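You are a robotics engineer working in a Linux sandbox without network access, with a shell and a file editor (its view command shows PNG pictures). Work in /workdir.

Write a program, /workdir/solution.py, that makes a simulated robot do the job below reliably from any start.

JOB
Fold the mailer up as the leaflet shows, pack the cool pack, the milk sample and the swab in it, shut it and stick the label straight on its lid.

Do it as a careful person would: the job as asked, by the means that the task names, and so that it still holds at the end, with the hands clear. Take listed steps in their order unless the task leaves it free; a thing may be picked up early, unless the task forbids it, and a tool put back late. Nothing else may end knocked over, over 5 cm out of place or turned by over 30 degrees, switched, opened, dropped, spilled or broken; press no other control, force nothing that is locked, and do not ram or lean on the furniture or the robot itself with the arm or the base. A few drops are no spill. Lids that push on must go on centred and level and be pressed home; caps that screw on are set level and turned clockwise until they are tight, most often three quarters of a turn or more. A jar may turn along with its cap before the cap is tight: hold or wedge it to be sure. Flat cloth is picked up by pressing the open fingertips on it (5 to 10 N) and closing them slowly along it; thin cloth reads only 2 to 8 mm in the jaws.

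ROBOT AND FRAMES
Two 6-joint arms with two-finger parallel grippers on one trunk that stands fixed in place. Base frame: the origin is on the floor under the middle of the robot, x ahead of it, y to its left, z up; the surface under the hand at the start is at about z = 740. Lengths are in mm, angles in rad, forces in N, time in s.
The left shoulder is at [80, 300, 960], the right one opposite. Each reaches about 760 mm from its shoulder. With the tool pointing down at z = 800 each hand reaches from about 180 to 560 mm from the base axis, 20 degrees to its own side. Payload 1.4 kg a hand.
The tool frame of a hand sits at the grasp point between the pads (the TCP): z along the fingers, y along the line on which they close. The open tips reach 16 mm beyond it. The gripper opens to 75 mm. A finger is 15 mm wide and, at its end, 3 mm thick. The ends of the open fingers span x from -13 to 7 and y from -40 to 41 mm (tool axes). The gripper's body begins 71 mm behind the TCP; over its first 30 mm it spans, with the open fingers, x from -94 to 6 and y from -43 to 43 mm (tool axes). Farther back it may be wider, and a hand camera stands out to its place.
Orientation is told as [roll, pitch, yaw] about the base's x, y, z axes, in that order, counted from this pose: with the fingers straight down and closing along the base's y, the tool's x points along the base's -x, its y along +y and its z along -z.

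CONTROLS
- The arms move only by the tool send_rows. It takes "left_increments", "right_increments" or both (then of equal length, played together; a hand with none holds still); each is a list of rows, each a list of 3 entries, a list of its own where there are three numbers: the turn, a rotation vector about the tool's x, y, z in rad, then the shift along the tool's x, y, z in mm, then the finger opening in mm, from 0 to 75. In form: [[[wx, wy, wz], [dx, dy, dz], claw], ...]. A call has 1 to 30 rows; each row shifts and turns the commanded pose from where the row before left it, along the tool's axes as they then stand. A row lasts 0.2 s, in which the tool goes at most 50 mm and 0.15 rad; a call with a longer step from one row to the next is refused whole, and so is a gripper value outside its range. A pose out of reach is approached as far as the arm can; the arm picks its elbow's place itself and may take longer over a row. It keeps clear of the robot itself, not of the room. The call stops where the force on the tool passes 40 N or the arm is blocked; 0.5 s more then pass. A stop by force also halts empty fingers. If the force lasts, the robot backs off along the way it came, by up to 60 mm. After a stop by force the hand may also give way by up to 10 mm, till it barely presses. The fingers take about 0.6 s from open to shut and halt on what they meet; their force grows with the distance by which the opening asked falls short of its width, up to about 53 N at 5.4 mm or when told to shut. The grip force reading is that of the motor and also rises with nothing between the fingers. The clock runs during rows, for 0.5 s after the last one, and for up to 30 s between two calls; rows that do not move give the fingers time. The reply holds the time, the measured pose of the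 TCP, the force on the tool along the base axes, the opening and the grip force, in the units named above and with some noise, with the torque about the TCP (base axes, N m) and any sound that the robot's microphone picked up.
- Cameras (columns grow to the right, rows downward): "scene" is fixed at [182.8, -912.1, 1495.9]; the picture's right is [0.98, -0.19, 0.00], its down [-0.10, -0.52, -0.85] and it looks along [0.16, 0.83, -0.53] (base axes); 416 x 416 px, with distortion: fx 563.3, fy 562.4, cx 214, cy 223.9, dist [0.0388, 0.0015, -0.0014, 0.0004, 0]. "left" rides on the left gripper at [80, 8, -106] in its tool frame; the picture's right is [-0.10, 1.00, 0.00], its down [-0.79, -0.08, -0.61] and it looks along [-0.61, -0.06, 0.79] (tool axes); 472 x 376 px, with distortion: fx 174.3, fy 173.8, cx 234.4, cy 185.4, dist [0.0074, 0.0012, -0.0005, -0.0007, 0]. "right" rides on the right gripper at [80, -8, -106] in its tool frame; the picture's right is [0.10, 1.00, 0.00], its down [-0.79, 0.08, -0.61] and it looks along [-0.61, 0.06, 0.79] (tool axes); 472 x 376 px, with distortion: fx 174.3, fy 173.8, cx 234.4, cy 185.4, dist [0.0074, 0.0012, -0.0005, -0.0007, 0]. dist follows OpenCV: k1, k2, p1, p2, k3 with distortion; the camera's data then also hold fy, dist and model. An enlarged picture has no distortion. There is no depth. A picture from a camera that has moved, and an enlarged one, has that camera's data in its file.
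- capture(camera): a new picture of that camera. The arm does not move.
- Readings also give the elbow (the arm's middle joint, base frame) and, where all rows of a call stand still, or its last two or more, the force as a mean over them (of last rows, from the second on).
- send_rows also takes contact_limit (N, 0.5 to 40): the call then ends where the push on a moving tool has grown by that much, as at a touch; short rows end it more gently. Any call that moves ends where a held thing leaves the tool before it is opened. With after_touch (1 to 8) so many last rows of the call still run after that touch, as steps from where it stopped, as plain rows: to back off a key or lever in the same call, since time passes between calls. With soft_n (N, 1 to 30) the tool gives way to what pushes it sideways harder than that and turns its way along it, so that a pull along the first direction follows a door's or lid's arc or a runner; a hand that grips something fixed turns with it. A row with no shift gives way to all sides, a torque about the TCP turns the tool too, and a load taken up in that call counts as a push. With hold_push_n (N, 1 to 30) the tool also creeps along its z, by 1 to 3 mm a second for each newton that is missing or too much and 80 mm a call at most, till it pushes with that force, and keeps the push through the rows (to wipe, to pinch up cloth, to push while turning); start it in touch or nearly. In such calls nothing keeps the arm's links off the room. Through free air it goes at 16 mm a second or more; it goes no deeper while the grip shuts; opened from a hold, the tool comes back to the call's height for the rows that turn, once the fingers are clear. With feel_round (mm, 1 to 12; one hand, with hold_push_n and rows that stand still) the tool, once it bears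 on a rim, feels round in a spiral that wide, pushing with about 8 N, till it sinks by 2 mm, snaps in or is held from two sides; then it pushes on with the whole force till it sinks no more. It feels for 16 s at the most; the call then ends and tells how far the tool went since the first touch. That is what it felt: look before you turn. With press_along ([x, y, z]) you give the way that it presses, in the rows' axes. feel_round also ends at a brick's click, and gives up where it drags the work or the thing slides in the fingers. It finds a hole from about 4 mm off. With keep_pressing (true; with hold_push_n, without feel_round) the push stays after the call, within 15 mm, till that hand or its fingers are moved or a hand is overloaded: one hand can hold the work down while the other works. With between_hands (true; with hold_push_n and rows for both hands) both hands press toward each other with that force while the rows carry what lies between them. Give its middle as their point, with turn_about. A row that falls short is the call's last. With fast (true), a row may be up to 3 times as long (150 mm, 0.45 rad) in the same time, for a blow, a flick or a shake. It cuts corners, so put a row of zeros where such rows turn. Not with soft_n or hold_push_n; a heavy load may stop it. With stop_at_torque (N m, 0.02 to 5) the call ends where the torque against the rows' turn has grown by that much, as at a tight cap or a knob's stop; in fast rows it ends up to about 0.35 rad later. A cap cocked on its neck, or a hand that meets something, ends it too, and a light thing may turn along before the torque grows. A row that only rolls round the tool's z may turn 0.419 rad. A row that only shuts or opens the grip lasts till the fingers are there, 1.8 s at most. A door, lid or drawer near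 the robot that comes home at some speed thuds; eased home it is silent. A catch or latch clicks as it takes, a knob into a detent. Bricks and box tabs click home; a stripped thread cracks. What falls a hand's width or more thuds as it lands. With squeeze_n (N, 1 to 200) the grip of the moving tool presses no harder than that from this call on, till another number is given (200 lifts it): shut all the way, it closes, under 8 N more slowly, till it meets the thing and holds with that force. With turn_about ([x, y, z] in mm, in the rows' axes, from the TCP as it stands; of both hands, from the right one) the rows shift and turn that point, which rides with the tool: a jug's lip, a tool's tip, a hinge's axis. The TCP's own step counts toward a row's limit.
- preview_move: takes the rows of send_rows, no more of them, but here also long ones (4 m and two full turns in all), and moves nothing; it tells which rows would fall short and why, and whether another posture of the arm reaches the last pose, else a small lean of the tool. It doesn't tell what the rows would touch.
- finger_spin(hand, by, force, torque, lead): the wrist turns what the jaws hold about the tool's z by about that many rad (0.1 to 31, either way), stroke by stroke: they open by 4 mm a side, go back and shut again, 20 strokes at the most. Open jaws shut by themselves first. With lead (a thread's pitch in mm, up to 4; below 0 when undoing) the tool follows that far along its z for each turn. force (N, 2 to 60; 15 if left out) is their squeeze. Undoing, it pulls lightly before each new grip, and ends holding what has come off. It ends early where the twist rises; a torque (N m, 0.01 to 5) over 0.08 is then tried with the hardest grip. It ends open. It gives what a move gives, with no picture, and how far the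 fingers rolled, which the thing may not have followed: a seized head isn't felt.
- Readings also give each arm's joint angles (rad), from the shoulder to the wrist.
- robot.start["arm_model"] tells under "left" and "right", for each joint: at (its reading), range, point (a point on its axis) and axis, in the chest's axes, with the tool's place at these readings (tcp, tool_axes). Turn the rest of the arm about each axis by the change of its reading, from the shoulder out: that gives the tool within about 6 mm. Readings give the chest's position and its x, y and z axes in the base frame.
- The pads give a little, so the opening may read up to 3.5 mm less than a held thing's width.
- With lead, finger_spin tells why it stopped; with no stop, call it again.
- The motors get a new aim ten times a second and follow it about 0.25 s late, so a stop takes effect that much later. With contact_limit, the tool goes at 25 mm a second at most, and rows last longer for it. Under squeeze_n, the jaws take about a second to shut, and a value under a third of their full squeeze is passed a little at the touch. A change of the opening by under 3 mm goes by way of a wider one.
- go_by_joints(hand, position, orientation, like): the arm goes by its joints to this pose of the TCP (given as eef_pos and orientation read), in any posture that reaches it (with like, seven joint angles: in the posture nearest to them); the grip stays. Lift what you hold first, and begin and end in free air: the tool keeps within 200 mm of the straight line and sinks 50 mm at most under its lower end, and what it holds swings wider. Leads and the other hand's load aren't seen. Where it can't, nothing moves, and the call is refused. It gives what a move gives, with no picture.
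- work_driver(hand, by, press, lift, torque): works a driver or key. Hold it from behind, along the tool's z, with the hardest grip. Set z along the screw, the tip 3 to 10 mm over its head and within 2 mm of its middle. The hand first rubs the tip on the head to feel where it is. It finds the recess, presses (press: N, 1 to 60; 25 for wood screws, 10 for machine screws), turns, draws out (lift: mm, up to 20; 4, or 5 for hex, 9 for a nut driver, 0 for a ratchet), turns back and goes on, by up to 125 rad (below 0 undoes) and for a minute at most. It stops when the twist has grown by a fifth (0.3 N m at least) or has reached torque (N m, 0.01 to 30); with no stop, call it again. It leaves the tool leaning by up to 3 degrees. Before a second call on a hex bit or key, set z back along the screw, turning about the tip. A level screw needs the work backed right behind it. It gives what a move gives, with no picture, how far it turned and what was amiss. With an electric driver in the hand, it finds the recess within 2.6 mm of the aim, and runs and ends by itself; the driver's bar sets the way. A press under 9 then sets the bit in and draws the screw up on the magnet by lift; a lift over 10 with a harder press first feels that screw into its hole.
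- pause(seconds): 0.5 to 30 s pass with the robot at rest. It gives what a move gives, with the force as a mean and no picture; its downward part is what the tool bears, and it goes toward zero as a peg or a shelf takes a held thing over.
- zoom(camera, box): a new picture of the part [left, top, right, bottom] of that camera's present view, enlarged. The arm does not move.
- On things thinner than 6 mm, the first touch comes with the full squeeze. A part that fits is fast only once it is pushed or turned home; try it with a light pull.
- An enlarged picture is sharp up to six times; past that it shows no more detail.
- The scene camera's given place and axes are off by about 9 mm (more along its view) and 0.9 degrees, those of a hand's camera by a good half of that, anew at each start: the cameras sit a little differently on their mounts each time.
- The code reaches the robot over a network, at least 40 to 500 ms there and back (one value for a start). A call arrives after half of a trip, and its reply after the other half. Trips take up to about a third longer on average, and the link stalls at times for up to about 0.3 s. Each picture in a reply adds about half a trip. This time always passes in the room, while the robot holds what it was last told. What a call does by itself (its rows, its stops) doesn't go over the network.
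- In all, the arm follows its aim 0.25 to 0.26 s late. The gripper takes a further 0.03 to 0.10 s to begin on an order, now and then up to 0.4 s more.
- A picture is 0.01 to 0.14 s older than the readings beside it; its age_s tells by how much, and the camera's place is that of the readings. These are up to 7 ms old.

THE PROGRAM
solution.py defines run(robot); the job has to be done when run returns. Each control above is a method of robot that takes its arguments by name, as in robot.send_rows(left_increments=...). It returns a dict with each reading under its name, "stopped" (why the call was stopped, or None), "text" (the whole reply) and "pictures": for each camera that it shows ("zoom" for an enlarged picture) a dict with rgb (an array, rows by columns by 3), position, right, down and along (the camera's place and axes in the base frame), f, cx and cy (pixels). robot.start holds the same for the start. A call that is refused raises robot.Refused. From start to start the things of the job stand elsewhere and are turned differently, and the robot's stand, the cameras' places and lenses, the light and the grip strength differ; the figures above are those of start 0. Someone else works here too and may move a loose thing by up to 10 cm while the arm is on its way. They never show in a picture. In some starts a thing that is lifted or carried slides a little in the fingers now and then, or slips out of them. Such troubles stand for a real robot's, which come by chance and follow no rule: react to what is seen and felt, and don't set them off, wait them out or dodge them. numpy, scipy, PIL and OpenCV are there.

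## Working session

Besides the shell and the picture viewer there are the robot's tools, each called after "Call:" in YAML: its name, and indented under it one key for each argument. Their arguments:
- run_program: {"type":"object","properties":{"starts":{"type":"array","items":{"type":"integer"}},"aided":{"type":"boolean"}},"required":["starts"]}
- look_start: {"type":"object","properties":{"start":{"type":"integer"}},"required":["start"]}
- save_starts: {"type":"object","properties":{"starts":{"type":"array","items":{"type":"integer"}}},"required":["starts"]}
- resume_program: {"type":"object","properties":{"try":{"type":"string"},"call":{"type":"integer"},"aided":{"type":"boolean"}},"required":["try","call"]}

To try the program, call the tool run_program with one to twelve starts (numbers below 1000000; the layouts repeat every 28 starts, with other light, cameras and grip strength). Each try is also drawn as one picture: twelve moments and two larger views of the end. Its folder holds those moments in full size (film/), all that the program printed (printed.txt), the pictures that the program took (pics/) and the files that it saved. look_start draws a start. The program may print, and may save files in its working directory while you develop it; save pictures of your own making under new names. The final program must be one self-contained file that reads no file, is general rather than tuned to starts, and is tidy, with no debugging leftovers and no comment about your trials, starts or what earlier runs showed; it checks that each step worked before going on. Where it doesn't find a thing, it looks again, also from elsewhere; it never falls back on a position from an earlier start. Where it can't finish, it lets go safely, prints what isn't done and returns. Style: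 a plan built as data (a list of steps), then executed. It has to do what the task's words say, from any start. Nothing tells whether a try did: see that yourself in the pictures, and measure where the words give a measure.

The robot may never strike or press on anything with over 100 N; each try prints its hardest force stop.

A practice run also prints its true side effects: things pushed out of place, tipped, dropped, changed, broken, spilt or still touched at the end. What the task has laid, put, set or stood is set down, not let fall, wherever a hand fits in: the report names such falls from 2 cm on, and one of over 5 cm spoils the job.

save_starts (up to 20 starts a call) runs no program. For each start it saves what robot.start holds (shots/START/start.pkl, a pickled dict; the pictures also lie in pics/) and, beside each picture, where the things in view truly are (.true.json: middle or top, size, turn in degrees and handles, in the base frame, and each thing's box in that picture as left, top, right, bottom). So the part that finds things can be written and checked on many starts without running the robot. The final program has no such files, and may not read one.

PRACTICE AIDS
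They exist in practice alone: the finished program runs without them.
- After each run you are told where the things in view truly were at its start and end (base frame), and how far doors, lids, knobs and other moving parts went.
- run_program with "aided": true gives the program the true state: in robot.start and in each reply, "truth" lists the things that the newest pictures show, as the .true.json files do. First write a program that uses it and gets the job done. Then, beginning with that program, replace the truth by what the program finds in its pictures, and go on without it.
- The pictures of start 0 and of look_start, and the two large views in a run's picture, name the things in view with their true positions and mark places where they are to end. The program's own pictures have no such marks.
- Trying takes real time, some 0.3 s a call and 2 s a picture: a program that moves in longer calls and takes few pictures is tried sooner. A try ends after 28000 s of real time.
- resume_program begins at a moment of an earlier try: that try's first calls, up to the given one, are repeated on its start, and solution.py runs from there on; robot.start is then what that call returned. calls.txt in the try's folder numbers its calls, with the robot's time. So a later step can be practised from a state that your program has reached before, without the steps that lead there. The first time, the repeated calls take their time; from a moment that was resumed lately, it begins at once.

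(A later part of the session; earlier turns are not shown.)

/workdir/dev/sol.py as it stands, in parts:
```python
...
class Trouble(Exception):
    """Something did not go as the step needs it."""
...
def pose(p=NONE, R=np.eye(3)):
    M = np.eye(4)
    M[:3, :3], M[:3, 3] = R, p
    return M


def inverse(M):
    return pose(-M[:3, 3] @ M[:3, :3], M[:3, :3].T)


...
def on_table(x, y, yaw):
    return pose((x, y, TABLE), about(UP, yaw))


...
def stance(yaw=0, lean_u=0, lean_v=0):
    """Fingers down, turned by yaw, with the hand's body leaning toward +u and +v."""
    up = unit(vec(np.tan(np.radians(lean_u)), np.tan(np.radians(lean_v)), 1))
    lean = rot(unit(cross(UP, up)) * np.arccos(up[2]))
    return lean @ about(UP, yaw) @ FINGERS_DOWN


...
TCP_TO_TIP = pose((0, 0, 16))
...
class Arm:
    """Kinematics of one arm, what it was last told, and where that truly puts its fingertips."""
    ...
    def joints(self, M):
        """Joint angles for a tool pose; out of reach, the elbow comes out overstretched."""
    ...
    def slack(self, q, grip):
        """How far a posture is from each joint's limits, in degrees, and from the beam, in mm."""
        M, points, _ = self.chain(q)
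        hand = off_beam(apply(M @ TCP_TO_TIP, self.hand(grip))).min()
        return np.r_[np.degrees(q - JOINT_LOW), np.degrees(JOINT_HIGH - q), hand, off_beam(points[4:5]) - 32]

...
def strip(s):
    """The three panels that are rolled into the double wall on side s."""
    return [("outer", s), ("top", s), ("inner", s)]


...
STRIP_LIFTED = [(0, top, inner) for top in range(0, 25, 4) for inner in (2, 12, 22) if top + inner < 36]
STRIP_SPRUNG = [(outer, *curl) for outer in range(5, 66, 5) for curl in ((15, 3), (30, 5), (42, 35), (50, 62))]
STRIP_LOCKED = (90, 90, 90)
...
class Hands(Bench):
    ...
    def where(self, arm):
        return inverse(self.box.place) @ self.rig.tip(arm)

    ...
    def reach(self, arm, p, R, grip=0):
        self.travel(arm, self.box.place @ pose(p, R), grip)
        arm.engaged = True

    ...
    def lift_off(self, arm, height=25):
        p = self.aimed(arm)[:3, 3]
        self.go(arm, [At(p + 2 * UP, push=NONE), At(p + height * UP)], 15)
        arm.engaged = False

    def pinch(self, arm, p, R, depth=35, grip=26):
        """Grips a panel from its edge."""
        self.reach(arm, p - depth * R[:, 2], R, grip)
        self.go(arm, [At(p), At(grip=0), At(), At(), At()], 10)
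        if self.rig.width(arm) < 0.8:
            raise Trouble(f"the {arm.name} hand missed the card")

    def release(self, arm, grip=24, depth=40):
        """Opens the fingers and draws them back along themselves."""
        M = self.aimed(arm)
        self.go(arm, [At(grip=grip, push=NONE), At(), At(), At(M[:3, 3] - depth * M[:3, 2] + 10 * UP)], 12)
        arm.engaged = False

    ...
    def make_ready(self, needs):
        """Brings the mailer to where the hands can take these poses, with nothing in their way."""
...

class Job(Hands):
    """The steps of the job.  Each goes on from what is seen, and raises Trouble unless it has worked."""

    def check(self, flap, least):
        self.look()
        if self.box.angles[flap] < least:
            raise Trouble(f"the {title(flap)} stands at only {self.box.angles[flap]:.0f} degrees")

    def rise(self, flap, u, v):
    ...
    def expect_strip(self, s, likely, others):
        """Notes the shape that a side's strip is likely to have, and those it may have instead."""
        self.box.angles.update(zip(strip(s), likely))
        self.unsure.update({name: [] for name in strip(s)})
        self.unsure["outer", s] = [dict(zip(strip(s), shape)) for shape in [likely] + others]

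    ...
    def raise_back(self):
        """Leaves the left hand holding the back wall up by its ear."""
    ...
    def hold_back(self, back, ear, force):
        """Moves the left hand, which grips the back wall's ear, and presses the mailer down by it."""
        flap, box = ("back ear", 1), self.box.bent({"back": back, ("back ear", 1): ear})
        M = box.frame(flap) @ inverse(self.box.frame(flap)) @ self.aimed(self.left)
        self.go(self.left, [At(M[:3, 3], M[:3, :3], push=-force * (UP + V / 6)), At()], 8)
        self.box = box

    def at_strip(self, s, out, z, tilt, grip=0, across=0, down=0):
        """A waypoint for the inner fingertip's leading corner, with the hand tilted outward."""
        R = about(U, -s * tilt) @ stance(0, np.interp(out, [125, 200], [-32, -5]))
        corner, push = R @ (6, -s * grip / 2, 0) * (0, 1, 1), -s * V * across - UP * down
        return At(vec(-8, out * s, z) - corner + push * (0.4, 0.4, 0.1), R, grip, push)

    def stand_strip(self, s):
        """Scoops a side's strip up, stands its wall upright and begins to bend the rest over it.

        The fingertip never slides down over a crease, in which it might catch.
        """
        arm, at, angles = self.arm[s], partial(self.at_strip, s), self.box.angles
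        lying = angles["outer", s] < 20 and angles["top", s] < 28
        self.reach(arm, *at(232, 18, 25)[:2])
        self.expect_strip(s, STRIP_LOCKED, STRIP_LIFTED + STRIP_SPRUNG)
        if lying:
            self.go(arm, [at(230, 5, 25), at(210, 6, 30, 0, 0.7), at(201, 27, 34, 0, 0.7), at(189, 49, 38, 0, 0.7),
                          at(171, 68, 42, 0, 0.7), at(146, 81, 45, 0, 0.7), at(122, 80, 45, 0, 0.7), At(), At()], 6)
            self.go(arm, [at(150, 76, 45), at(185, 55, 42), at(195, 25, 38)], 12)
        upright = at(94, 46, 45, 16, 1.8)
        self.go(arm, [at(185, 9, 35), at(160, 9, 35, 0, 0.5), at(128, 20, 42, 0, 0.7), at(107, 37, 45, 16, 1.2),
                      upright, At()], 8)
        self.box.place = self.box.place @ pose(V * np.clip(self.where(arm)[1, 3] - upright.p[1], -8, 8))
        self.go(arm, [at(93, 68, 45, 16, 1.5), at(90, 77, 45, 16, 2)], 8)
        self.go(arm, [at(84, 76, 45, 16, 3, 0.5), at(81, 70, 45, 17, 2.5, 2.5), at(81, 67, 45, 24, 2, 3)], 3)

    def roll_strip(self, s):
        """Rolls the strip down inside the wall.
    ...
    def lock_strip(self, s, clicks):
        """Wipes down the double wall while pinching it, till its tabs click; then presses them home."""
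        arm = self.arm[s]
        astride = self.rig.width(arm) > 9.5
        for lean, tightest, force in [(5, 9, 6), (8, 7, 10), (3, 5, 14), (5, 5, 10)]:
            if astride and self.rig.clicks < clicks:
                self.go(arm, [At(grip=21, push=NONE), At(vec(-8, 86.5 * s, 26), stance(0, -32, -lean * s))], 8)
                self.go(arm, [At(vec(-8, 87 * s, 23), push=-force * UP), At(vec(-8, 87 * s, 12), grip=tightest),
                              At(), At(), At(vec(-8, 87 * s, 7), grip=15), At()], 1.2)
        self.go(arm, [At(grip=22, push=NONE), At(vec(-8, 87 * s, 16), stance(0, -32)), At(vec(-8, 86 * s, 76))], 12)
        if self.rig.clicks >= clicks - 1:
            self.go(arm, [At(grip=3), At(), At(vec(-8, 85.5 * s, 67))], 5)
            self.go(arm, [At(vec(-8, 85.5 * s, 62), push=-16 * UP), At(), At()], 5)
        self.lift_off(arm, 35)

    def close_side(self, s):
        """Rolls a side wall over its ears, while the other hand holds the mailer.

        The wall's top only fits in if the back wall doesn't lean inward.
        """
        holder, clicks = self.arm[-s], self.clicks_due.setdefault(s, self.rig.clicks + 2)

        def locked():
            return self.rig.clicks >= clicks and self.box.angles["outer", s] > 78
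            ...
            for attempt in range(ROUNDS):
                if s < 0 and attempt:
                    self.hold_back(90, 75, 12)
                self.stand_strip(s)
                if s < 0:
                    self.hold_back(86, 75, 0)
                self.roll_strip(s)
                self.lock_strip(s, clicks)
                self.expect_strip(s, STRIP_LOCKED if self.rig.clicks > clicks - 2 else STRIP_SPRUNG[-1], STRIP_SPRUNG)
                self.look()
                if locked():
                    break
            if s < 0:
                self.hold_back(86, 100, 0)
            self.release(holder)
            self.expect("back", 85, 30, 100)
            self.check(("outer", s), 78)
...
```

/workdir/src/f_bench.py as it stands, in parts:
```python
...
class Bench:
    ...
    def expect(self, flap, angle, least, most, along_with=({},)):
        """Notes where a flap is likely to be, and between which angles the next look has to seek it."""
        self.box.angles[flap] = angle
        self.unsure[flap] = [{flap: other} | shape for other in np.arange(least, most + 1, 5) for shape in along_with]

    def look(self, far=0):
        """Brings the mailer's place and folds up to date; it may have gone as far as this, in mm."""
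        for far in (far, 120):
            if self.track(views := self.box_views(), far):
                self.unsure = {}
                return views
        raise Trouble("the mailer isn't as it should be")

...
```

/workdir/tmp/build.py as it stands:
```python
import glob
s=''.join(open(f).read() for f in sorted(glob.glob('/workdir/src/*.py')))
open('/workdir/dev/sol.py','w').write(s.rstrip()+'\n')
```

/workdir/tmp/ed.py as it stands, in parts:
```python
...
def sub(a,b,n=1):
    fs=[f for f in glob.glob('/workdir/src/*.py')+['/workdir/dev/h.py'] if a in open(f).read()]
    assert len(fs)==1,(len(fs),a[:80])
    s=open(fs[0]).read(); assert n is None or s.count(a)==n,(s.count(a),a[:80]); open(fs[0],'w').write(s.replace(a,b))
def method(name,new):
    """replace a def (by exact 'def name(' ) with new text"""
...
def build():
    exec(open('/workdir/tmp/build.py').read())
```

```bash
cd /workdir; for s in $(ls -d runs/087_start*); do echo "== $s $(awk '/## 13 /{f=1} /## 14 /{f=0} f' $s/log.txt | grep -c 'roll_strip.*e\[') $(awk '/## 13 /{f=1} /## 15 /{f=0} f' $s/log.txt | grep 'heard\|TROUBLE\|## 1[345] ' | cut -c1-40 | tr '\n' ' ')"; done; sed -n 1,75p src/b_arm.py; cat tmp/ed.py
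```

```text
== runs/087_start0 2 ## 13 raise the back wall and roll the r  !! ['heard: click, click'] ## 14 roll the left side over its ears @  !! ['heard: click, click'] 
== runs/087_start1 2 ## 13 raise the back wall and roll the r  !! ['heard: click, click'] ## 14 roll the left side over its ears @ ## TROUBLE 506 sol.Trouble: a move ended ## TROUBLE 567 sol.Trouble: the left out ## TROUBLE 623 sol.Trouble: the left out ## TROUBLE 681 sol.Trouble: the left out 
== runs/087_start10 2 ## 13 raise the back wall and roll the r  !! ['heard: click, click'] ## 14 roll the left side over its ears @  !! ['heard: click, click'] 
== runs/087_start11 2 ## 13 raise the back wall and roll the r  !! ['heard: click, click'] ## 14 roll the left side over its ears @  !! ['heard: click, click'] 
== runs/087_start12 2 ## 13 raise the back wall and roll the r  !! ['heard: click, click'] ## 14 roll the left side over its ears @  !! ['heard: click, click'] 
== runs/087_start13 2 ## 13 raise the back wall and roll the r  !! ['heard: click, click'] ## 14 roll the left side over its ears @  !! ['heard: click, click'] 
== runs/087_start15 0 
== runs/087_start16 2 ## 13 raise the back wall and roll the r  !! ['heard: click, click'] ## 14 roll the left side over its ears @  !! ['heard: click, click'] 
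== runs/087_start17 2 ## 13 raise the back wall and roll the r  !! ['heard: click, click'] ## 14 roll the left side over its ears @  !! ['heard: click, click'] 
== runs/087_start20 2 ## 13 raise the back wall and roll the r  !! ['heard: click, click'] ## 14 roll the left side over its ears @  !! ['heard: click, click'] 
== runs/087_start25 2 ## 13 raise the back wall and roll the r  !! ['heard: click, click'] ## 14 roll the left side over its ears @  !! ['heard: click, click', 'stopped in  
== runs/087_start7 2 ## 13 raise the back wall and roll the r  !! ['heard: click, click'] ## 14 roll the left side over its ears @  !! ['heard: click, click'] 
# ---------------------------------------------------------------- the arms

FOREARM, FOREARM_BEND = np.hypot(245, 60), np.arctan2(60, 245)
JOINT_LOW = vec(-2.583, -1.536, 0.45, -1.536, 0.035, -2.059)
JOINT_HIGH = vec(3.019, 2.059, 3.054, 1.536, 3.107, 2.059)
JOINT_STIFFNESS = vec(300, 300, 300, 13, 13, 11)
MOST_GIVE = 45   # an arm that trails its command by much more counts as blocked
JOINT_PLAY = vec(3, 4, 5, 6, 5, 6)
LINK_RADII = np.r_[[34] * 9, 52, [38] * 3, [36] * 3, [39] * 3]
TCP_TO_TIP = pose((0, 0, 16))
CAMERA_PLACE = vec(91, -8, -135)
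NO_POINTS = np.zeros((0, 3))


def off_beam(points):
    """Distance from the cross beam that carries the arms; below zero inside it."""
    ahead, beyond = points[:, 0] - 165, abs(points[:, 2] - 827) - 40
    return np.hypot(ahead.clip(0), beyond.clip(0)) + np.maximum(ahead, beyond).clip(None, 0)


def finger_points(side, step):
    """One shut finger, seen from the fingertips."""
    sections = [(0, -5, 2.5), (-16, -19, 5), (-24, -25, 6.5), (-46, -43, 16), (-68, -94, 25),
                (-76, -94, 25)]
    return sleeve([(z, x, min(6, 5 - z / 16), 0, y * side) for z, x, y in sections], step)


class Arm:
    """Kinematics of one arm, what it was last told, and where that truly puts its fingertips."""

    FINGERS = {(side, fine): finger_points(side, 2 if fine else 11)
               for side in (1, -1) for fine in (True, False)}

    def __init__(self, name):
        self.name, self.side = name, 1 if name == "left" else -1
        self.faults = FAULTS_USUAL.copy()
        self.sent = self.aim = self.mount = None
        self.push, self.grip = NONE, 75.0
        self.engaged = self.astray = False
        x, y, z = CAMERA_PLACE * (1, self.side, 1)
        self.body = np.vstack([
            sleeve([(-76, -94, 6, -43, 43), (-98, -94, 6, -43, 43)], 15),
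            sleeve([(-98, -72, -16, -28, 28), (-205, -72, -16, -28, 28)], 15),
            block(36, 32, 36, 18) + (x, y, z - 18), spaced((-16, y, z), (x, y, z), 9)])
        self.load = NO_POINTS

    def chain(self, q):
        """Tool pose, joint points and joint axes at these joint angles."""
        s = self.side
        R1 = rot(UP * -s * q[0])
        R2, R3, R4 = (R1 @ rot(V * a) for a in np.cumsum(q[1:4]))
        R6 = R4 @ rot(U * -s * (q[4] - np.pi / 2)) @ rot(UP * -s * q[5])
        points = np.cumsum([(60, 300 * s, 960), 20 * R1[:, 0], 264 * R2[:, 2],
                            R3 @ (-60, 0, 245), 74 * R4[:, 2], NONE], 0)
        axes = np.array([-s * UP, R1[:, 1], R1[:, 1], R1[:, 1], -s * R4[:, 0], -s * R6[:, 2]])
        return pose(points[5] + R6 @ (44, 0, 166.3), R6), points, axes

    def joints(self, M):
        """Joint angles for a tool pose; out of reach, the elbow comes out overstretched."""
        s, x, z = self.side, M[:3, 0], M[:3, 2]
        wrist = M[:3, 3] - 166.3 * z - 44 * x - (60, 300 * s, 960)
        out = unit(wrist * (1, 1, 0))
        pitch = np.arctan2(z @ out, z[2]) % (2 * np.pi)
        r, h = wrist @ out - 20 - 74 * np.sin(pitch), wrist[2] - 74 * np.cos(pitch)
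        stretch = (r * r + h * h - 264 ** 2 - FOREARM ** 2) / (528 * FOREARM)
        elbow = np.arccos(min(max(stretch, -1), 0.99)) - 7 * min(max(stretch - 0.99, 0), 0.2)
        shoulder = np.arctan2(r, h) - np.arctan2(FOREARM * np.sin(elbow), 264 + FOREARM * np.cos(elbow))
        x0 = np.cos(pitch) * out - np.sin(pitch) * UP
        return vec(-s * np.arctan2(out[1], out[0]), shoulder, elbow + FOREARM_BEND,
                   pitch - shoulder - elbow - FOREARM_BEND,
                   np.pi / 2 + s * np.arcsin(z[1] * out[0] - z[0] * out[1]),
                   -s * np.arctan2(x @ cross(z, x0), x @ x0))

    def slack(self, q, grip):
        """How far a posture is from each joint's limits, in degrees, and from the beam, in mm."""
import sys,glob
def sub(a,b,n=1):
    fs=[f for f in glob.glob('/workdir/src/*.py')+['/workdir/dev/h.py'] if a in open(f).read()]
    assert len(fs)==1,(len(fs),a[:80])
    s=open(fs[0]).read(); assert n is None or s.count(a)==n,(s.count(a),a[:80]); open(fs[0],'w').write(s.replace(a,b))
def method(name,new):
    """replace a def (by exact 'def name(' ) with new text"""
    import re
    fs=[f for f in glob.glob('/workdir/src/*.py') if re.search(r'^ {0,4}def '+name+r'\(',open(f).read(),re.M)]
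    assert len(fs)==1,(fs,name)
    L=open(fs[0]).read().split('\n'); i=[k for k,l in enumerate(L) if re.match(r' {0,4}def '+name+r'\(',l)]; assert len(i)==1,i; i=i[0]
    ind=len(L[i])-len(L[i].lstrip()); j=i+1
    while j<len(L) and (not L[j].strip() or len(L[j])-len(L[j].lstrip())>ind): j+=1
    while not L[j-1].strip(): j-=1
    new=new.strip('\n')
    L[i:j+(0 if new else 1)]=new.split('\n') if new else []; open(fs[0],'w').write('\n'.join(L))
def build():
    exec(open('/workdir/tmp/build.py').read())
```

```bash
cd /workdir; sed -n 75,125p src/b_arm.py; cat > tmp/a.py <<'E'
import sys; sys.path.insert(0,'/workdir/dev')
from sol import *
np.set_printoptions(precision=0,suppress=True,linewidth=200)
arm={1:Arm('left'),-1:Arm('right')}
for place in [(370,15,0),(380,45,0),(330,60,0),(420,15,0),(310,30,10)]:
  P=on_table(*place); print(place)
  for s in (-1,1):
    o=[]
    for out,z,t in [(230,5,25),(189,49,38),(146,81,45),(100,84,45),(185,9,35),(160,9,35),(180,30,45),(165,14,45),(165,14,35),(140,24,45),(140,24,38),(126,39,45),(94,50,45)]:
        w=Job.at_strip(None,s,out,z,t); a=arm[s]; sl=a.slack(a.joints(P@pose(w.p,w.R)@inverse(TCP_TO_TIP)),0)
        o.append(f'{out},{z},{t}:{sl.min():.0f}@{sl.argmin()}')
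    print('  ',s,' '.join(o))
E
python tmp/a.py
```

```text
        """How far a posture is from each joint's limits, in degrees, and from the beam, in mm."""
        M, points, _ = self.chain(q)
        hand = off_beam(apply(M @ TCP_TO_TIP, self.hand(grip))).min()
        return np.r_[np.degrees(q - JOINT_LOW), np.degrees(JOINT_HIGH - q), hand, off_beam(points[4:5]) - 32]

    def reaches(self, tip, margin, grip=0):
        return self.slack(self.posture(tip), grip).min() > margin

    def weight(self, q):
        """Torque of the arm's own weight on each joint."""
        M, points, axes = self.chain(q)
        places = np.vstack([(points[1:4] + points[2:5]) / 2, points[4] + np.outer((20, 90), M[:3, 2])])
        moments = (places - points[:, None]) * vec(1.2, 0.9, 0.45, 0.4, 0.6)[:, None] * 9.81e-3
        moments = (moments * (np.arange(1, 6) >= np.arange(6)[:, None])[..., None]).sum(1)
        return moments[:, 0] * axes[:, 1] - moments[:, 1] * axes[:, 0]

    def true_tool(self, q, faults=None, weight=None):
        """Where the tool truly is when the joints read q."""
        faults = self.faults if faults is None else faults
        weight = self.weight(q) if weight is None else weight
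        stand = pose((300, 0, 800)) @ twist(faults[18:24]) @ pose((-300, 0, -800))
        return stand @ self.chain(q + faults[:6] + faults[12:18] * weight)[0]

    def true_tip(self, read):
        return self.tip_at(self.joints(read))

    def levers(self, q):
        """Joint torque for each newton at the fingertips."""
        M, points, axes = self.chain(q)
        return cross(axes, (apply(M, (0, 0, 16)) - points) / 1000)

    def tip_at(self, q):
        return self.true_tool(q) @ TCP_TO_TIP

    def camera(self, q, faults=None, weight=None):
        """Where the hand's camera truly is when the joints read q."""
        faults = self.faults if faults is None else faults
        return self.true_tool(q, faults, weight) @ self.mount @ twist(faults[6:12])

    def sighting(self, target, R, distance):
        """The fingertips' pose from which the camera has target in the part of its view that is free."""
        eye = (inverse(TCP_TO_TIP) @ self.mount)[:3, 3]
        return pose(target - R @ (eye + distance * vec(-sin(14), 0, cos(14))), R)

    def posture(self, tip):
        """The joint readings at which the fingertips truly are at tip."""
        q = self.joints(tip @ inverse(TCP_TO_TIP))
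        for _ in range(3):
            q = self.joints(tip @ inverse(self.tip_at(q)) @ self.chain(q)[0])
        return q

(370, 15, 0)
   -1 230,5,25:53@8 189,49,38:48@8 146,81,45:29@8 100,84,45:23@8 185,9,35:45@8 160,9,35:35@8 180,30,45:43@8 165,14,45:36@8 165,14,35:37@8 140,24,45:26@8 140,24,38:27@8 126,39,45:21@8 94,50,45:23@8
   1 230,5,25:54@8 189,49,38:50@8 146,81,45:30@8 100,84,45:22@8 185,9,35:46@8 160,9,35:35@8 180,30,45:43@4 165,14,45:37@8 165,14,35:37@8 140,24,45:26@8 140,24,38:26@8 126,39,45:20@8 94,50,45:21@8
(380, 45, 0)
   -1 230,5,25:56@8 189,49,38:50@8 146,81,45:32@8 100,84,45:28@8 185,9,35:48@8 160,9,35:38@8 180,30,45:44@8 165,14,45:38@8 165,14,35:40@8 140,24,45:29@8 140,24,38:31@8 126,39,45:25@8 94,50,45:28@8
   1 230,5,25:59@8 189,49,38:49@4 146,81,45:34@8 100,84,45:24@8 185,9,35:51@8 160,9,35:38@8 180,30,45:42@4 165,14,45:42@8 165,14,35:41@8 140,24,45:29@8 140,24,38:29@8 126,39,45:23@8 94,50,45:23@8
(330, 60, 0)
   -1 230,5,25:35@12 189,49,38:30@12 146,81,45:5@12 100,84,45:-6@12 185,9,35:22@12 160,9,35:3@12 180,30,45:18@12 165,14,45:7@12 165,14,35:7@12 140,24,45:-9@12 140,24,38:-9@12 126,39,45:-16@12 94,50,45:-17@12
   1 230,5,25:35@12 189,49,38:30@12 146,81,45:5@12 100,84,45:-6@12 185,9,35:22@12 160,9,35:3@12 180,30,45:18@12 165,14,45:7@12 165,14,35:7@12 140,24,45:-9@12 140,24,38:-9@12 126,39,45:-16@12 94,50,45:-17@12
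(420, 15, 0)
   -1 230,5,25:62@9 189,49,38:51@4 146,81,45:42@8 100,84,45:35@8 185,9,35:54@4 160,9,35:47@8 180,30,45:44@4 165,14,45:47@4 165,14,35:50@8 140,24,45:38@8 140,24,38:39@8 126,39,45:33@8 94,50,45:34@8
   1 230,5,25:59@9 189,49,38:50@4 146,81,45:42@8 100,84,45:34@8 185,9,35:53@4 160,9,35:47@8 180,30,45:43@4 165,14,45:45@4 165,14,35:50@8 140,24,45:38@8 140,24,38:39@8 126,39,45:33@8 94,50,45:33@8
(310, 30, 10)
   -1 230,5,25:53@8 189,49,38:48@8 146,81,45:21@12 100,84,45:1@12 185,9,35:45@8 160,9,35:21@12 180,30,45:43@4 165,14,45:29@12 165,14,35:26@12 140,24,45:6@12 140,24,38:4@12 126,39,45:-5@12 94,50,45:-9@12
   1 230,5,25:-28@12 189,49,38:-4@12 146,81,45:-6@12 100,84,45:-17@12 185,9,35:-32@12 160,9,35:-37@12 180,30,45:-36@12 165,14,45:-38@12 165,14,35:-38@12 140,24,45:-39@12 140,24,38:-39@12 126,39,45:-40@12 94,50,45:-40@12
```

```bash
cd /workdir; cat > tmp/e.py <<'E'
from ed import *
sub('''np.interp(out, [125, 200], [-32, -5])''','''np.interp(out, [105, 180], [-32, -5])''')
method('stand_strip','''
    def stand_strip(self, s):
        """Scoops a side's strip up, stands its wall upright and begins to bend the rest over it.

        The fingertip never slides down over a crease, in which it might catch; and it pushes
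        so high up the wall that the strip's end stays clear of the gripper's body.
        """
        arm, at, angles = self.arm[s], partial(self.at_strip, s), self.box.angles
        lying = angles["outer", s] < 35 and angles["top", s] < 28
        self.reach(arm, *at(232, 18, 25)[:2])
        self.expect_strip(s, STRIP_LOCKED, STRIP_LIFTED + STRIP_SPRUNG)
        if lying:
            self.go(arm, [at(230, 5, 25)] + [at(*key, 0, 0.8) for key in SCOOP] + [At()] * 10, 6)
            self.go(arm, [at(150, 80, 45), at(185, 55, 45)], 12)
        upright = at(94, 50, 45, 16, 1.8)
        self.go(arm, [at(180, 20, 45), at(146, 21, 45), at(128, 38, 45, 0, 0.7), at(110, 48, 45, 16, 1.2),
                      upright, At()], 7)
        self.box.place = self.box.place @ pose(V * np.clip(self.where(arm)[1, 3] - upright.p[1], -8, 8))
        self.go(arm, [at(93, 68, 45, 16, 1.5), at(90, 77, 45, 16, 2)], 8)
        self.go(arm, [at(84, 76, 45, 16, 3, 0.5), at(81, 70, 45, 17, 2.5, 2.5), at(81, 67, 45, 24, 2, 3)], 3)
''')
sub('''class Job(Hands):''','''SCOOP = [(210, 6, 30), (201, 27, 34), (189, 49, 38), (171, 68, 42), (146, 81, 45), (122, 84, 45), (98, 84, 45)]


class Job(Hands):''')
sub('''        self.go(arm, [At(vec(-8, 85.5 * s, 62), push=-16 * UP), At(), At()], 5)
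        self.lift_off(arm, 35)
''','''        self.go(arm, [At(vec(-8, 85.5 * s, 62), push=-16 * UP), At(), At()], 5)
''') if 0 else None
sub('''At(), At()], 5)
        self.lift_off(arm, 35)
''','''At(), At()], 5)
''')
method('close_side','''
    def roll_side(self, s, clicks):
        """One go at a side; tells whether it has locked.

        The wall's top only fits in if the back wall doesn't lean inward.
        """
        try:
            self.stand_strip(s)
            if s < 0:
                self.hold_back(86, 75, 0)
            self.roll_strip(s)
            self.lock_strip(s, clicks)
        except Trouble as trouble:
            print(f"Rolling the {SIDES[s]} side: {trouble}.")
            self.release(self.arm[s], 20, 50)
        self.lift_off(self.arm[s], 35)
        if s < 0 and self.rig.clicks <= clicks - 2:
            self.hold_back(90, 75, 12)
        self.expect_strip(s, STRIP_LOCKED if self.rig.clicks > clicks - 2 else STRIP_SPRUNG[-1], STRIP_SPRUNG)
        self.look()
        return self.locked(s, clicks)

    def locked(self, s, clicks):
        return self.rig.clicks >= clicks and self.box.angles["outer", s] > 78

    def close_side(self, s):
        """Rolls a side wall over its ears, while the other hand holds the mailer."""
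        holder, clicks = self.arm[-s], self.clicks_due.setdefault(s, self.rig.clicks + 2)
        if not self.locked(s, clicks):
            try:
                if s < 0:
                    self.raise_back()
                    self.look()
                else:
                    self.make_ready(ROLL_POSES[1][:2])
                    self.pinch(holder, vec(-61, -35, 38), stance(90, -6, -40))
                    self.go(holder, [At(push=-6 * UP + V - U)])
                any(self.roll_side(s, clicks) for _ in range(ROUNDS))
                if s < 0:
                    self.hold_back(86, 100, 0)
                self.release(holder)
            finally:
                self.expect("back", self.box.angles["back"], 0, 100)
            self.check(("outer", s), 78)
        if self.rig.clicks < clicks - 1:
            raise Trouble("its tabs haven't clicked")
        self.box.angles.update(zip(strip(s), STRIP_LOCKED))
''')
sub('''for outer in range(5, 66, 5) for curl in ((15, 3), (30, 5), (42, 35), (50, 62))]''','''for outer in range(5, 86, 5) for curl in ((10, 12), (30, 5), (42, 35), (50, 62))]''')
sub('''STRIP_SPRUNG[-1], STRIP_SPRUNG)''','''(60, 50, 62), STRIP_SPRUNG)''')
build()
E
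cd tmp && python e.py; cd ..; grep -n "def expect" -A14 src/f_bench.py; grep -n "def track" -A50 src/f_bench.py
```

```text
206:    def expect(self, flap, angle, least, most, along_with=({},)):
207-        """Notes where a flap is likely to be, and between which angles the next look has to seek it."""
208-        self.box.angles[flap] = angle
209-        self.unsure[flap] = [{flap: other} | shape for other in np.arange(least, most + 1, 5) for shape in along_with]
210-
211-    def look(self, far=0):
212-        """Brings the mailer's place and folds up to date; it may have gone as far as this, in mm."""
213-        for far in (far, 120):
214-            if self.track(views := self.box_views(), far):
215-                self.unsure = {}
216-                return views
217-        raise Trouble("the mailer isn't as it should be")
218-
219-    def track(self, views, far):
220-        box = self.box
219:    def track(self, views, far):
220-        box = self.box
221-        if far:
222-            box = seek_mailer(box, views, far, max(int(far / 14), 4))
223-        spread = np.r_[8, 8, 3, 0, [12 if name in self.unsure else 3 for name in NAMES[1:]]]
224-        box = Mailer(fit_mailer(box, views, spread, (12, 8, 5))[0].place, box.angles)
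225-        for flap in NAMES:
226-            if self.unsure.get(flap):
227-                box = max((box.bent(shape) for shape in self.unsure[flap]),
228-                          key=lambda guess: np.dot(agreement(guess, views, offspring(flap)), (1, -0.25)))
229-        box = fit_mailer(box, views, spread, (6, 4, 3, 2, 2))[0]
230-        found, expected = agreement(box, views)
231-        if found > 0.4 * expected:
232-            self.box = box
233-        return self.box is box
```

```bash
cd /workdir; cat runs/094_start144/brief.txt | cut -c1-250; awk '$1>=236 || /!!/' runs/094_start144/log.txt | cut -c1-200 | grep -v '^##' | head -30; sed -n '248,262p' runs/094_start144/calls.txt | cut -c1-200
```

```text
0 measure the arms against the blank @ 0
gauge (-13.0,2.3,-0.3)
1 find the things on the table @ 177
  200 inspect label (-0.2,3.5,0.3) moved 3
edge 145.0 leaflet (615.0,45.0,0.0) cool(-5.0,1.0,-1.7) milk(-2.9,2.8,135.3) swab(2.3,-1.8,-4.7)
2 lift the front wall off the table @ 200
  203 inspect cool pack (-1.0,-2.1,-0.7) moved 5
  214 carried cool pack (300.0,340.0,180.0) err (1.3,2.0,-0.3) tilt 0
  217 inspect milk sample (0.6,0.7,135.3) moved 4
  235 inspect milk sample (-1.1,4.6,133.3) moved 91
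  246 carried milk sample (560.0,340.0,0.0) err (-0.3,0.4,-133.3) tilt 0
  246 slide to (350.0,15.0,45.0)
  TROUBLE 253 sol.Trouble: a move ended early (stopped in row 20 (right hand): the force on the tool passed its limit at 54 N (the readings are from after the stop); the commanded pose is now the measured one) @ play:688 < move:666 < move:67 < 
  TROUBLE 264 sol.Trouble: a move ended early (stopped in row 25 (right hand): the arm was blocked; the commanded pose is now the measured one) @ play:688 < move:666 < move:67 < travel:778 < travel:1152 < go_to_any:1165 < box_views:1318 < look:
  TROUBLE 273 sol.Trouble: a move ended early (stopped in row 26 (right hand): the arm was blocked; the commanded pose is now the measured one) @ play:688 < move:666 < move:67 < travel:778 < travel:1152 < go_to_any:1165 < box_views:1318 < look:
  TROUBLE 1315 sol.NoRoute: the right hand has nowhere to go @ go_to_any:1166 < box_views:1318 < look:1330 < perform:2138
GAVE UP
END cpu442 floor=0 front=0 back=-0 lid=0 tuck=-0 lfe=-0 lbe=0 lw=0 lo=-0 lt=0 li=0 rfe=0 rbe=0 rw=0 ro=0 rt=1 ri=0 cool(105.4,273.7,147.0) milk(326.5,135.1,-166.0) swab(238.1,217.4,112.0) labe(-85.2,-341.7,-73.0)
 pv left hand would fall short: row 10, 11, 12, 13, 14 (row 10: the arm would meet the robot's body; short by 3.0 mm and 0.07 rad; no clear posture reaches the last pose from here; it does with the to
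 pv left hand would fall short: row 9, 10, 11, 12, 13, 14, 15, 16 (row 9: the arm would meet the robot's body; short by 3.0 mm and 0.035 rad; no clear posture reaches the last pose from here; it does 
 pv left hand would fall short: row 12, 13, 14, 15, 16 (row 12: the arm would meet the robot's body; short by 3.0 mm and 0.07 rad; no clear posture reaches the last pose from here; it does with the to
 pv left hand would fall short: row 14, 15, 16, 17 (row 14: the arm would meet the robot's body; short by 41.0 mm and 0.0 rad; no clear posture reaches the last pose from here; it does with the tool t
 pv left hand would fall short: row 12, 13, 14, 15, 16, 17, 18 (row 12: the arm would meet the robot's body; short by 4.0 mm and 0.07 rad; no clear posture reaches the last pose from here; it does wit
 pv left hand would fall short: row 15, 16, 17, 18 (row 15: the arm would meet the robot's body; short by 42.0 mm and 0.0 rad; no clear posture reaches the last pose from here; it does with the tool t
 pv left hand would fall short: row 14, 15, 16, 17 (row 14: the arm would meet the robot's body; short by 41.0 mm and 0.0 rad; no clear posture reaches the last pose from here; it does with the tool t
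 pv left hand would fall short: row 16, 17, 18, 19 (row 16: the arm would meet the robot's body; short by 41.0 mm and 0.0 rad; no clear posture reaches the last pose from here; it does with the tool t
 pv left hand would fall short: row 11, 12, 13 (row 11: the arm would meet the robot's body; short by 24.0 mm and 0.0 rad; no clear posture reaches the last pose from here; it does with the tool turne
 pv left hand would fall short: row 12, 13, 14 (row 12: the arm would meet the robot's body; short by 24.0 mm and 0.0 rad; no clear posture reaches the last pose from here; it does with the tool turne
 pv left hand would fall short: row 12, 13, 14 (row 12: the arm would meet the robot's body; short by 24.0 mm and 0.0 rad; no clear posture reaches the last pose from here; it does with the tool turne
 pv left hand would fall short: row 13, 14, 15 (row 13: the arm would meet the robot's body; short by 26.0 mm and 0.0 rad; no clear posture reaches the last pose from here; it does with the tool turne
 pv left hand would fall short: row 13, 14, 15 (row 13: the arm would meet the robot's body; short by 24.0 mm and 0.0 rad; no clear posture reaches the last pose from here; it does with the tool turne
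 pv left hand would fall short: row 13, 14, 15 (row 13: the arm would meet the robot's body; short by 24.0 mm and 0.0 rad; no clear posture reaches the last pose from here; it does with the tool turne
 pv left hand would fall short: row 10, 11, 12, 13, 14, 15 (row 10: the arm would meet the robot's body; short by 6.0 mm and 0.105 rad; no clear posture reaches the last pose from here; it does with t
 pv left hand would fall short: row 11, 12, 13, 14, 15 (row 11: the arm would meet the robot's body; short by 4.0 mm and 0.087 rad; no clear posture reaches the last pose from here; it does with the t
 pv left hand would fall short: row 12, 13, 14 (row 12: the arm would meet the robot's body; short by 24.0 mm and 0.0 rad; no clear posture reaches the last pose from here; it does with the tool turne
 pv left hand would fall short: row 12, 13, 14 (row 12: the arm would meet the robot's body; short by 24.0 mm and 0.0 rad; no clear posture reaches the last pose from here; it does with the tool turne
 pv left hand would fall short: row 12, 13, 14 (row 12: the arm would meet the robot's body; short by 24.0 mm and 0.0 rad; no clear posture reaches the last pose from here; it does with the tool turne
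 pv left hand would fall short: row 13, 14, 15 (row 13: the arm would meet the robot's body; short by 24.0 mm and 0.0 rad; no clear posture reaches the last pose from here; it does with the tool turne
 pv left hand would fall short: row 12, 13, 14 (row 12: the arm would meet the robot's body; short by 24.0 mm and 0.0 rad; no clear posture reaches the last pose from here; it does with the tool turne
 pv left hand would fall short: row 13, 14, 15 (row 13: the arm would meet the robot's body; short by 24.0 mm and 0.0 rad; no clear posture reaches the last pose from here; it does with the tool turne
 pv left hand would fall short: row 10, 11, 12, 13, 14, 15 (row 10: the arm would meet the robot's body; short by 6.0 mm and 0.105 rad; no clear posture reaches the last pose from here; it does with t
 pv left hand would fall short: row 9, 10, 11, 12, 13, 14, 15 (row 9: the arm would meet the robot's body; short by 2.0 mm and 0.07 rad; no clear posture reaches the last pose from here; it does with 
 pv left hand would fall short: row 5, 6, 7, 8, 9, 10, 11 (row 5: the arm would meet the robot's body; short by 9.0 mm and 0.175 rad; another posture of the arm reaches the last pose)
 pv left hand would fall short: row 5, 6, 7, 8, 9, 10, 11 (row 5: the arm would meet the robot's body; short by 9.0 mm and 0.175 rad; another posture of the arm reaches the last pose)
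 pv left hand would fall short: row 7, 8, 9, 10, 11, 12, 13 (row 7: the arm would meet the robot's body; short by 8.0 mm and 0.175 rad; another posture of the arm reaches the last pose)
 pv left hand would fall short: row 5, 6, 7, 8, 9, 10, 11, 12, 13 (row 5: the arm would meet the robot's body; short by 10.0 mm and 0.157 rad; another posture of the arm reaches the last pose)
 pv left hand would fall short: row 7, 8, 9, 10, 11, 12, 13, 14, 15 (row 7: the arm would meet the robot's body; short by 7.0 mm and 0.157 rad; another posture of the arm reaches the last pose)
 pv left hand would fall short: row 5, 6, 7, 8, 9, 10, 11, 12, 13, 14 (row 5: the arm would meet the robot's body; short by 8.0 mm and 0.122 rad; another posture of the arm reaches the last pose)
248 341.4 s send_rows
249 343.2 s send_rows
250 343.9 s preview_move
251 347.5 s send_rows
252 349.4 s send_rows
253 355.6 s send_rows
254 358.6 s send_rows
255 361.7 s send_rows
256 362.7 s go_by_joints
257 363.2 s preview_move
258 365.7 s send_rows
259 366.9 s go_by_joints
260 367.7 s preview_move
261 373.2 s send_rows
262 374.5 s go_by_joints
```

```bash
cd /workdir; grep -v ' pv ' runs/094_start144/log.txt | awk '/slide to/{f=1} f' | cut -c1-200 | head -14; ls runs/094_start144/film; ls runs/094_start144/pics | tail -5; cat src/d_rig.py | sed -n 25,213p
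```

```text
## 246 slide to (350.0,15.0,45.0)
249 press l[1 107 3]e[1 1 1] | 
252 press r[2 -106 5]e[2 0 3] | 
 !! ['stopped in row 20 (right hand): the force on the tool passed its limit at 54 N (the readings are from after the stop); the commanded pose is now the measured one']
253 slide l[23 88 5]e[0 0 0] r[210 -56 16]e[0 0 0] | M(120,22,23) 
## TROUBLE 253 sol.Trouble: a move ended early (stopped in row 20 (right hand): the force on the tool passed its limit at 54 N (the readings are from after the stop); the commanded pose is now the mea
254 release l[35 106 60]e[0 0 -0] | M(121,24,24) 
255 release r[219 -70 63]e[2 1 -10] | M(121,24,24) 
 !! ['stopped in row 20 (right hand): the arm was blocked; the commanded pose is now the measured one']
 !! ['stopped in row 25 (right hand): the arm was blocked; the commanded pose is now the measured one']
## TROUBLE 264 sol.Trouble: a move ended early (stopped in row 25 (right hand): the arm was blocked; the commanded pose is now the measured one) @ play:688 < move:666 < move:67 < travel:778 < travel:1
 !! ['stopped in row 19 (right hand): the arm was blocked; the commanded pose is now the measured one']
 !! ['stopped in row 26 (right hand): the arm was blocked; the commanded pose is now the measured one']
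## TROUBLE 273 sol.Trouble: a move ended early (stopped in row 26 (right hand): the arm was blocked; the commanded pose is now the measured one) @ play:688 < move:666 < move:67 < travel:778 < travel:1
00_0s.png
01_48s.png
02_98s.png
03_164s.png
04_258s.png
05_402s.png
06_550s.png
07_712s.png
08_875s.png
09_1076s.png
10_1323s.png
11_1591s.png
266_left.png
269_zoom.json
269_zoom.png
272_zoom.json
272_zoom.png
class Rig:
    """Moves the fingertips along waypoints, and finds free routes between them."""

    def __init__(self, robot):
        self.robot, self.reading, self.clicks = robot, robot.start, 0
        self.left, self.right = Arm("left"), Arm("right")
        self.arm = {1: self.left, -1: self.right}
        self.lens = robot.start["pictures"]
        for arm in self.arm.values():
            arm.mount = inverse(self.read(arm)) @ camera_place(self.lens[arm.name])
            self.take_stock(arm)

    def call(self, name, **arguments):
        try:
            reply = getattr(self.robot, name)(**arguments)
        except self.robot.Refused as refusal:
            raise Trouble(f"{name} was refused: {refusal}")
        if "left_eef_pos" in reply:
            self.reading = reply
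        self.clicks += str(reply.get("heard", "")).count("click")
        return reply

    def picture(self, camera, box=None):
        if box is None:
            return self.call("capture", camera=camera)["pictures"][camera]
        return self.call("zoom", camera=camera, box=[int(side) for side in box])["pictures"]["zoom"]

    def read(self, arm):
        turn = Rotation.from_euler("xyz", self.reading[arm.name + "_orientation"])
        return pose(self.reading[arm.name + "_eef_pos"], turn.as_matrix() @ FINGERS_DOWN)

    def tip(self, arm):
        return arm.tip_at(arm.joints(self.read(arm)))

    def felt(self, arm):
        return arm.felt(self.read(arm))

    def width(self, arm):
        return self.reading[arm.name + "_gripper_width"]

    def take_stock(self, arm):
        arm.sent, arm.aim, arm.push = self.read(arm), self.tip(arm), NONE

    def rein_in(self, arm):
        """After a stop it isn't known exactly what an arm was last told; this tells it anew."""
        self.take_stock(arm)
        with suppress(Trouble):
            self.call("go_by_joints", hand=arm.name, position=list(self.reading[arm.name + "_eef_pos"]),
                      orientation=list(self.reading[arm.name + "_orientation"]))
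            arm.astray = False

    def wait(self, seconds):
        self.call("pause", seconds=seconds)

    def move(self, paths, frame=np.eye(4), step=30, **options):
        """Plays each arm's waypoints (given in frame) together, step mm in a row at most."""
        now, orders = {arm: (arm.aim, arm.grip, arm.push) for arm in paths}, []
        for i in range(max(map(len, paths.values()))):
            then, count = {}, 1
            for arm, (tip, grip, push) in now.items():
                at = paths[arm][min(i, len(paths[arm]) - 1)]
                then[arm] = (pose(tip[:3, 3] if at.p is None else apply(frame, at.p),
                                  tip[:3, :3] if at.R is None else frame[:3, :3] @ at.R),
                             grip if at.grip is None else at.grip,
                             push if at.push is None else frame[:3, :3] @ at.push)
                count = max(count, rows_needed(tip, then[arm][0], step, 0.12), norm(then[arm][2] - push) / 3)
            for t in np.linspace(0, 1, int(np.ceil(count - 1e-6)) + 1)[1:]:
                orders.append({})
                for arm in paths:
                    (A, g0, f0), (B, g1, f1) = now[arm], then[arm]
                    state = blend(A, B, t), g0 + (g1 - g0) * t, f0 + (f1 - f0) * t
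                    orders[-1][arm] = Order(arm.command(*state), *state)
            now = then
        self.play(orders, options)

    def play(self, orders, options):
        """Sends the orders as rows.  A stop makes both arms forget what they were told."""
        while orders:
            rows, played = {arm.name + "_increments": [] for arm in orders[0]}, []
            while orders and len(played) < 30:
                need = max(rows_needed(arm.sent, order.sent, 49, 0.145) for arm, order in orders[0].items())
                for arm, order in orders[0].items():
                    sent = blend(arm.sent, order.sent, 1 / max(np.ceil(need), 1))
                    rows[arm.name + "_increments"].append(row_between(arm.sent, sent, order.grip))
                    arm.sent, arm.aim, arm.grip, arm.push = order._replace(sent=sent)
                played.append(orders[0] if need > 1 else orders.pop(0))
            reply = self.call("send_rows", **rows, **options)
            stopped = reply["stopped"] or ("out of reach" if "out of reach" in reply["text"] else "")
            if stopped:
                idle = {arm: Order(arm.sent, arm.aim, arm.grip, arm.push) for arm in self.arm.values()}
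                for arm in self.arm.values():
                    arm.astray = True
                    if reply["stopped"] or f"{arm.name} hand out of reach" in reply["text"]:
                        self.take_stock(arm)
                if "left the tool" not in stopped:
                    raise Trouble(f"a move ended early ({stopped})")
                done = int(re.search(r"row (\d+)", reply["text"])[1])
                orders = [idle | order for order in played[min(done, len(played) - 1):] + orders]

    def beside(self, arm):
        partner = self.arm[-arm.side]
        return cKDTree(partner.outline(partner.aim, partner.grip)), partner.links(partner.aim)

    def crowded(self, arm, tip, grip):
        """Whether the other arm is near this pose."""
        other, links = self.beside(arm)
        return arm.gap(tip, grip, other) < 40 or arm.link_gap(tip, links) < 55

    def allowed(self, arm, route):
        """Whether the robot itself would follow the route."""
        route = route[::-1][::len(route) // 30 + 1][::-1]
        with suppress(Trouble):
            sent = [arm.sent] + [arm.command(M, arm.grip, NONE) for M in route]
            rows = [row_between(A, B, arm.grip) for A, B in zip(sent, sent[1:])]
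            return "fall short" not in self.call("preview_move", **{arm.name + "_increments": rows})["text"]
        return False

    def route(self, arm, goal, grip, things, gap=THING_GAP):
        """A short route that is nowhere tighter than it has to be at its own ends.

        It leaves and arrives in a straight line, and goes by the joints in between.
        """
        things, (other, links) = cKDTree(things), self.beside(arm)
        start, goal = (arm.tip_at(arm.joints(arm.command(end, grip, NONE))) for end in (arm.aim, goal))
        grip = max(grip, arm.grip)

        def room(tip):
            hand = apply(tip, arm.hand(grip))
            return vec(arm.gap(tip, grip, other) - HAND_GAP, arm.link_gap(tip, links) - LINK_GAP,
                       arm.gap(tip, grip, things) - gap, hand[:, 2].min() - TABLE - gap, off_beam(hand).min() - 20)

        def sidings(end, count):
            """Straight ways from an end that lose no room, each with its last posture."""
            least, found = room(end).clip(None, 0) - 2.5, [([end], arm.posture(end))]
            toward = unit((vec(60, 300 * arm.side, 0) - end[:3, 3]) * (1, 1, 0))
            for way in (UP, -end[:3, 2], unit(UP + toward), unit(UP + V * arm.side), unit(UP - U),
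                        unit(UP + U), V * arm.side)[:count]:
                line = [end]
                for far in (5, 11, 19, 32, 48, 66, 86, 108, 130, 150):
                    line = line + [pose(way * far) @ end]
                    if (room(line[-1]) < least).any():
                        break
                    if far in (32, 66, 108, 150) and arm.reaches(line[-1], 2, grip):
                        found.append((line, arm.posture(line[-1])))
            return [(line, q) for line, q in found if room(line[-1]).min() > -3] or found

        def distance(a, b):
            return norm((a - b) * (450, 450, 350, 230, 180, 130))

        def swing(a, b):
            return np.linspace(a, b, 2 + int(distance(a, b) / 20))[1:]

        def length(line):
            return norm(line[-1][:3, 3] - line[0][:3, 3])

        def proposals(count, spreads):
            leaving, arriving, found = sidings(start, count), sidings(goal, count), {}
            for spread in spreads:
                (out, a), (back, b) = (ways[chance.integers(len(ways))] for ways in (leaving, arriving))
                via = a + (b - a) * chance.random(6) + chance.normal(0, spread, 6) if spread else (a + b) / 2
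                via = np.clip(via, JOINT_LOW + 0.1, JOINT_HIGH - 0.1)
                found[round(length(out) + length(back) + distance(a, via) + distance(via, b), 3)] = out, a, via, b, back
            return [found[cost] for cost in sorted(found)]

        chance, wide = np.random.default_rng(0), np.repeat([0, 0.15, 0.3, 0.5], 200)
        for count, spreads, slack in ((0, [0], 3), (1, [0] * 80, 3), (7, wide, 3), (7, wide, 8)):
            refused = 0
            for out, a, via, b, back in proposals(count, spreads):
                postures = np.vstack([swing(a, via), swing(via, b)])
                least = np.minimum(room(out[-1]), room(back[-1])).clip(None, 0) - slack
                if (count > 1 or least.min() > -7) and all((room(arm.tip_at(q)) > least).all() for q in chance.permutation(postures)):
                    route = out[2::2] + [arm.tip_at(q) for q in postures[-3::-2][::-1]] + back[::-2]
                    if self.allowed(arm, route):
                        return route
                    if (refused := refused + 1) > 7:
                        break
        raise NoRoute(f"no free route for the {arm.name} hand")

    def travel(self, arm, goal, grip, things, gap=THING_GAP):
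        """The joints' friction may end a fast move as a push would; the rest is then taken slowly."""
        for step in (44, 16):
            if arm.astray:
                self.rein_in(arm)
            route = self.route(arm, goal, grip, things, gap)
            try:
                return self.move({arm: [At(M[:3, 3], M[:3, :3], grip, NONE) for M in route]}, step=step)
            except Trouble:
                if step < 44:
                    raise
```

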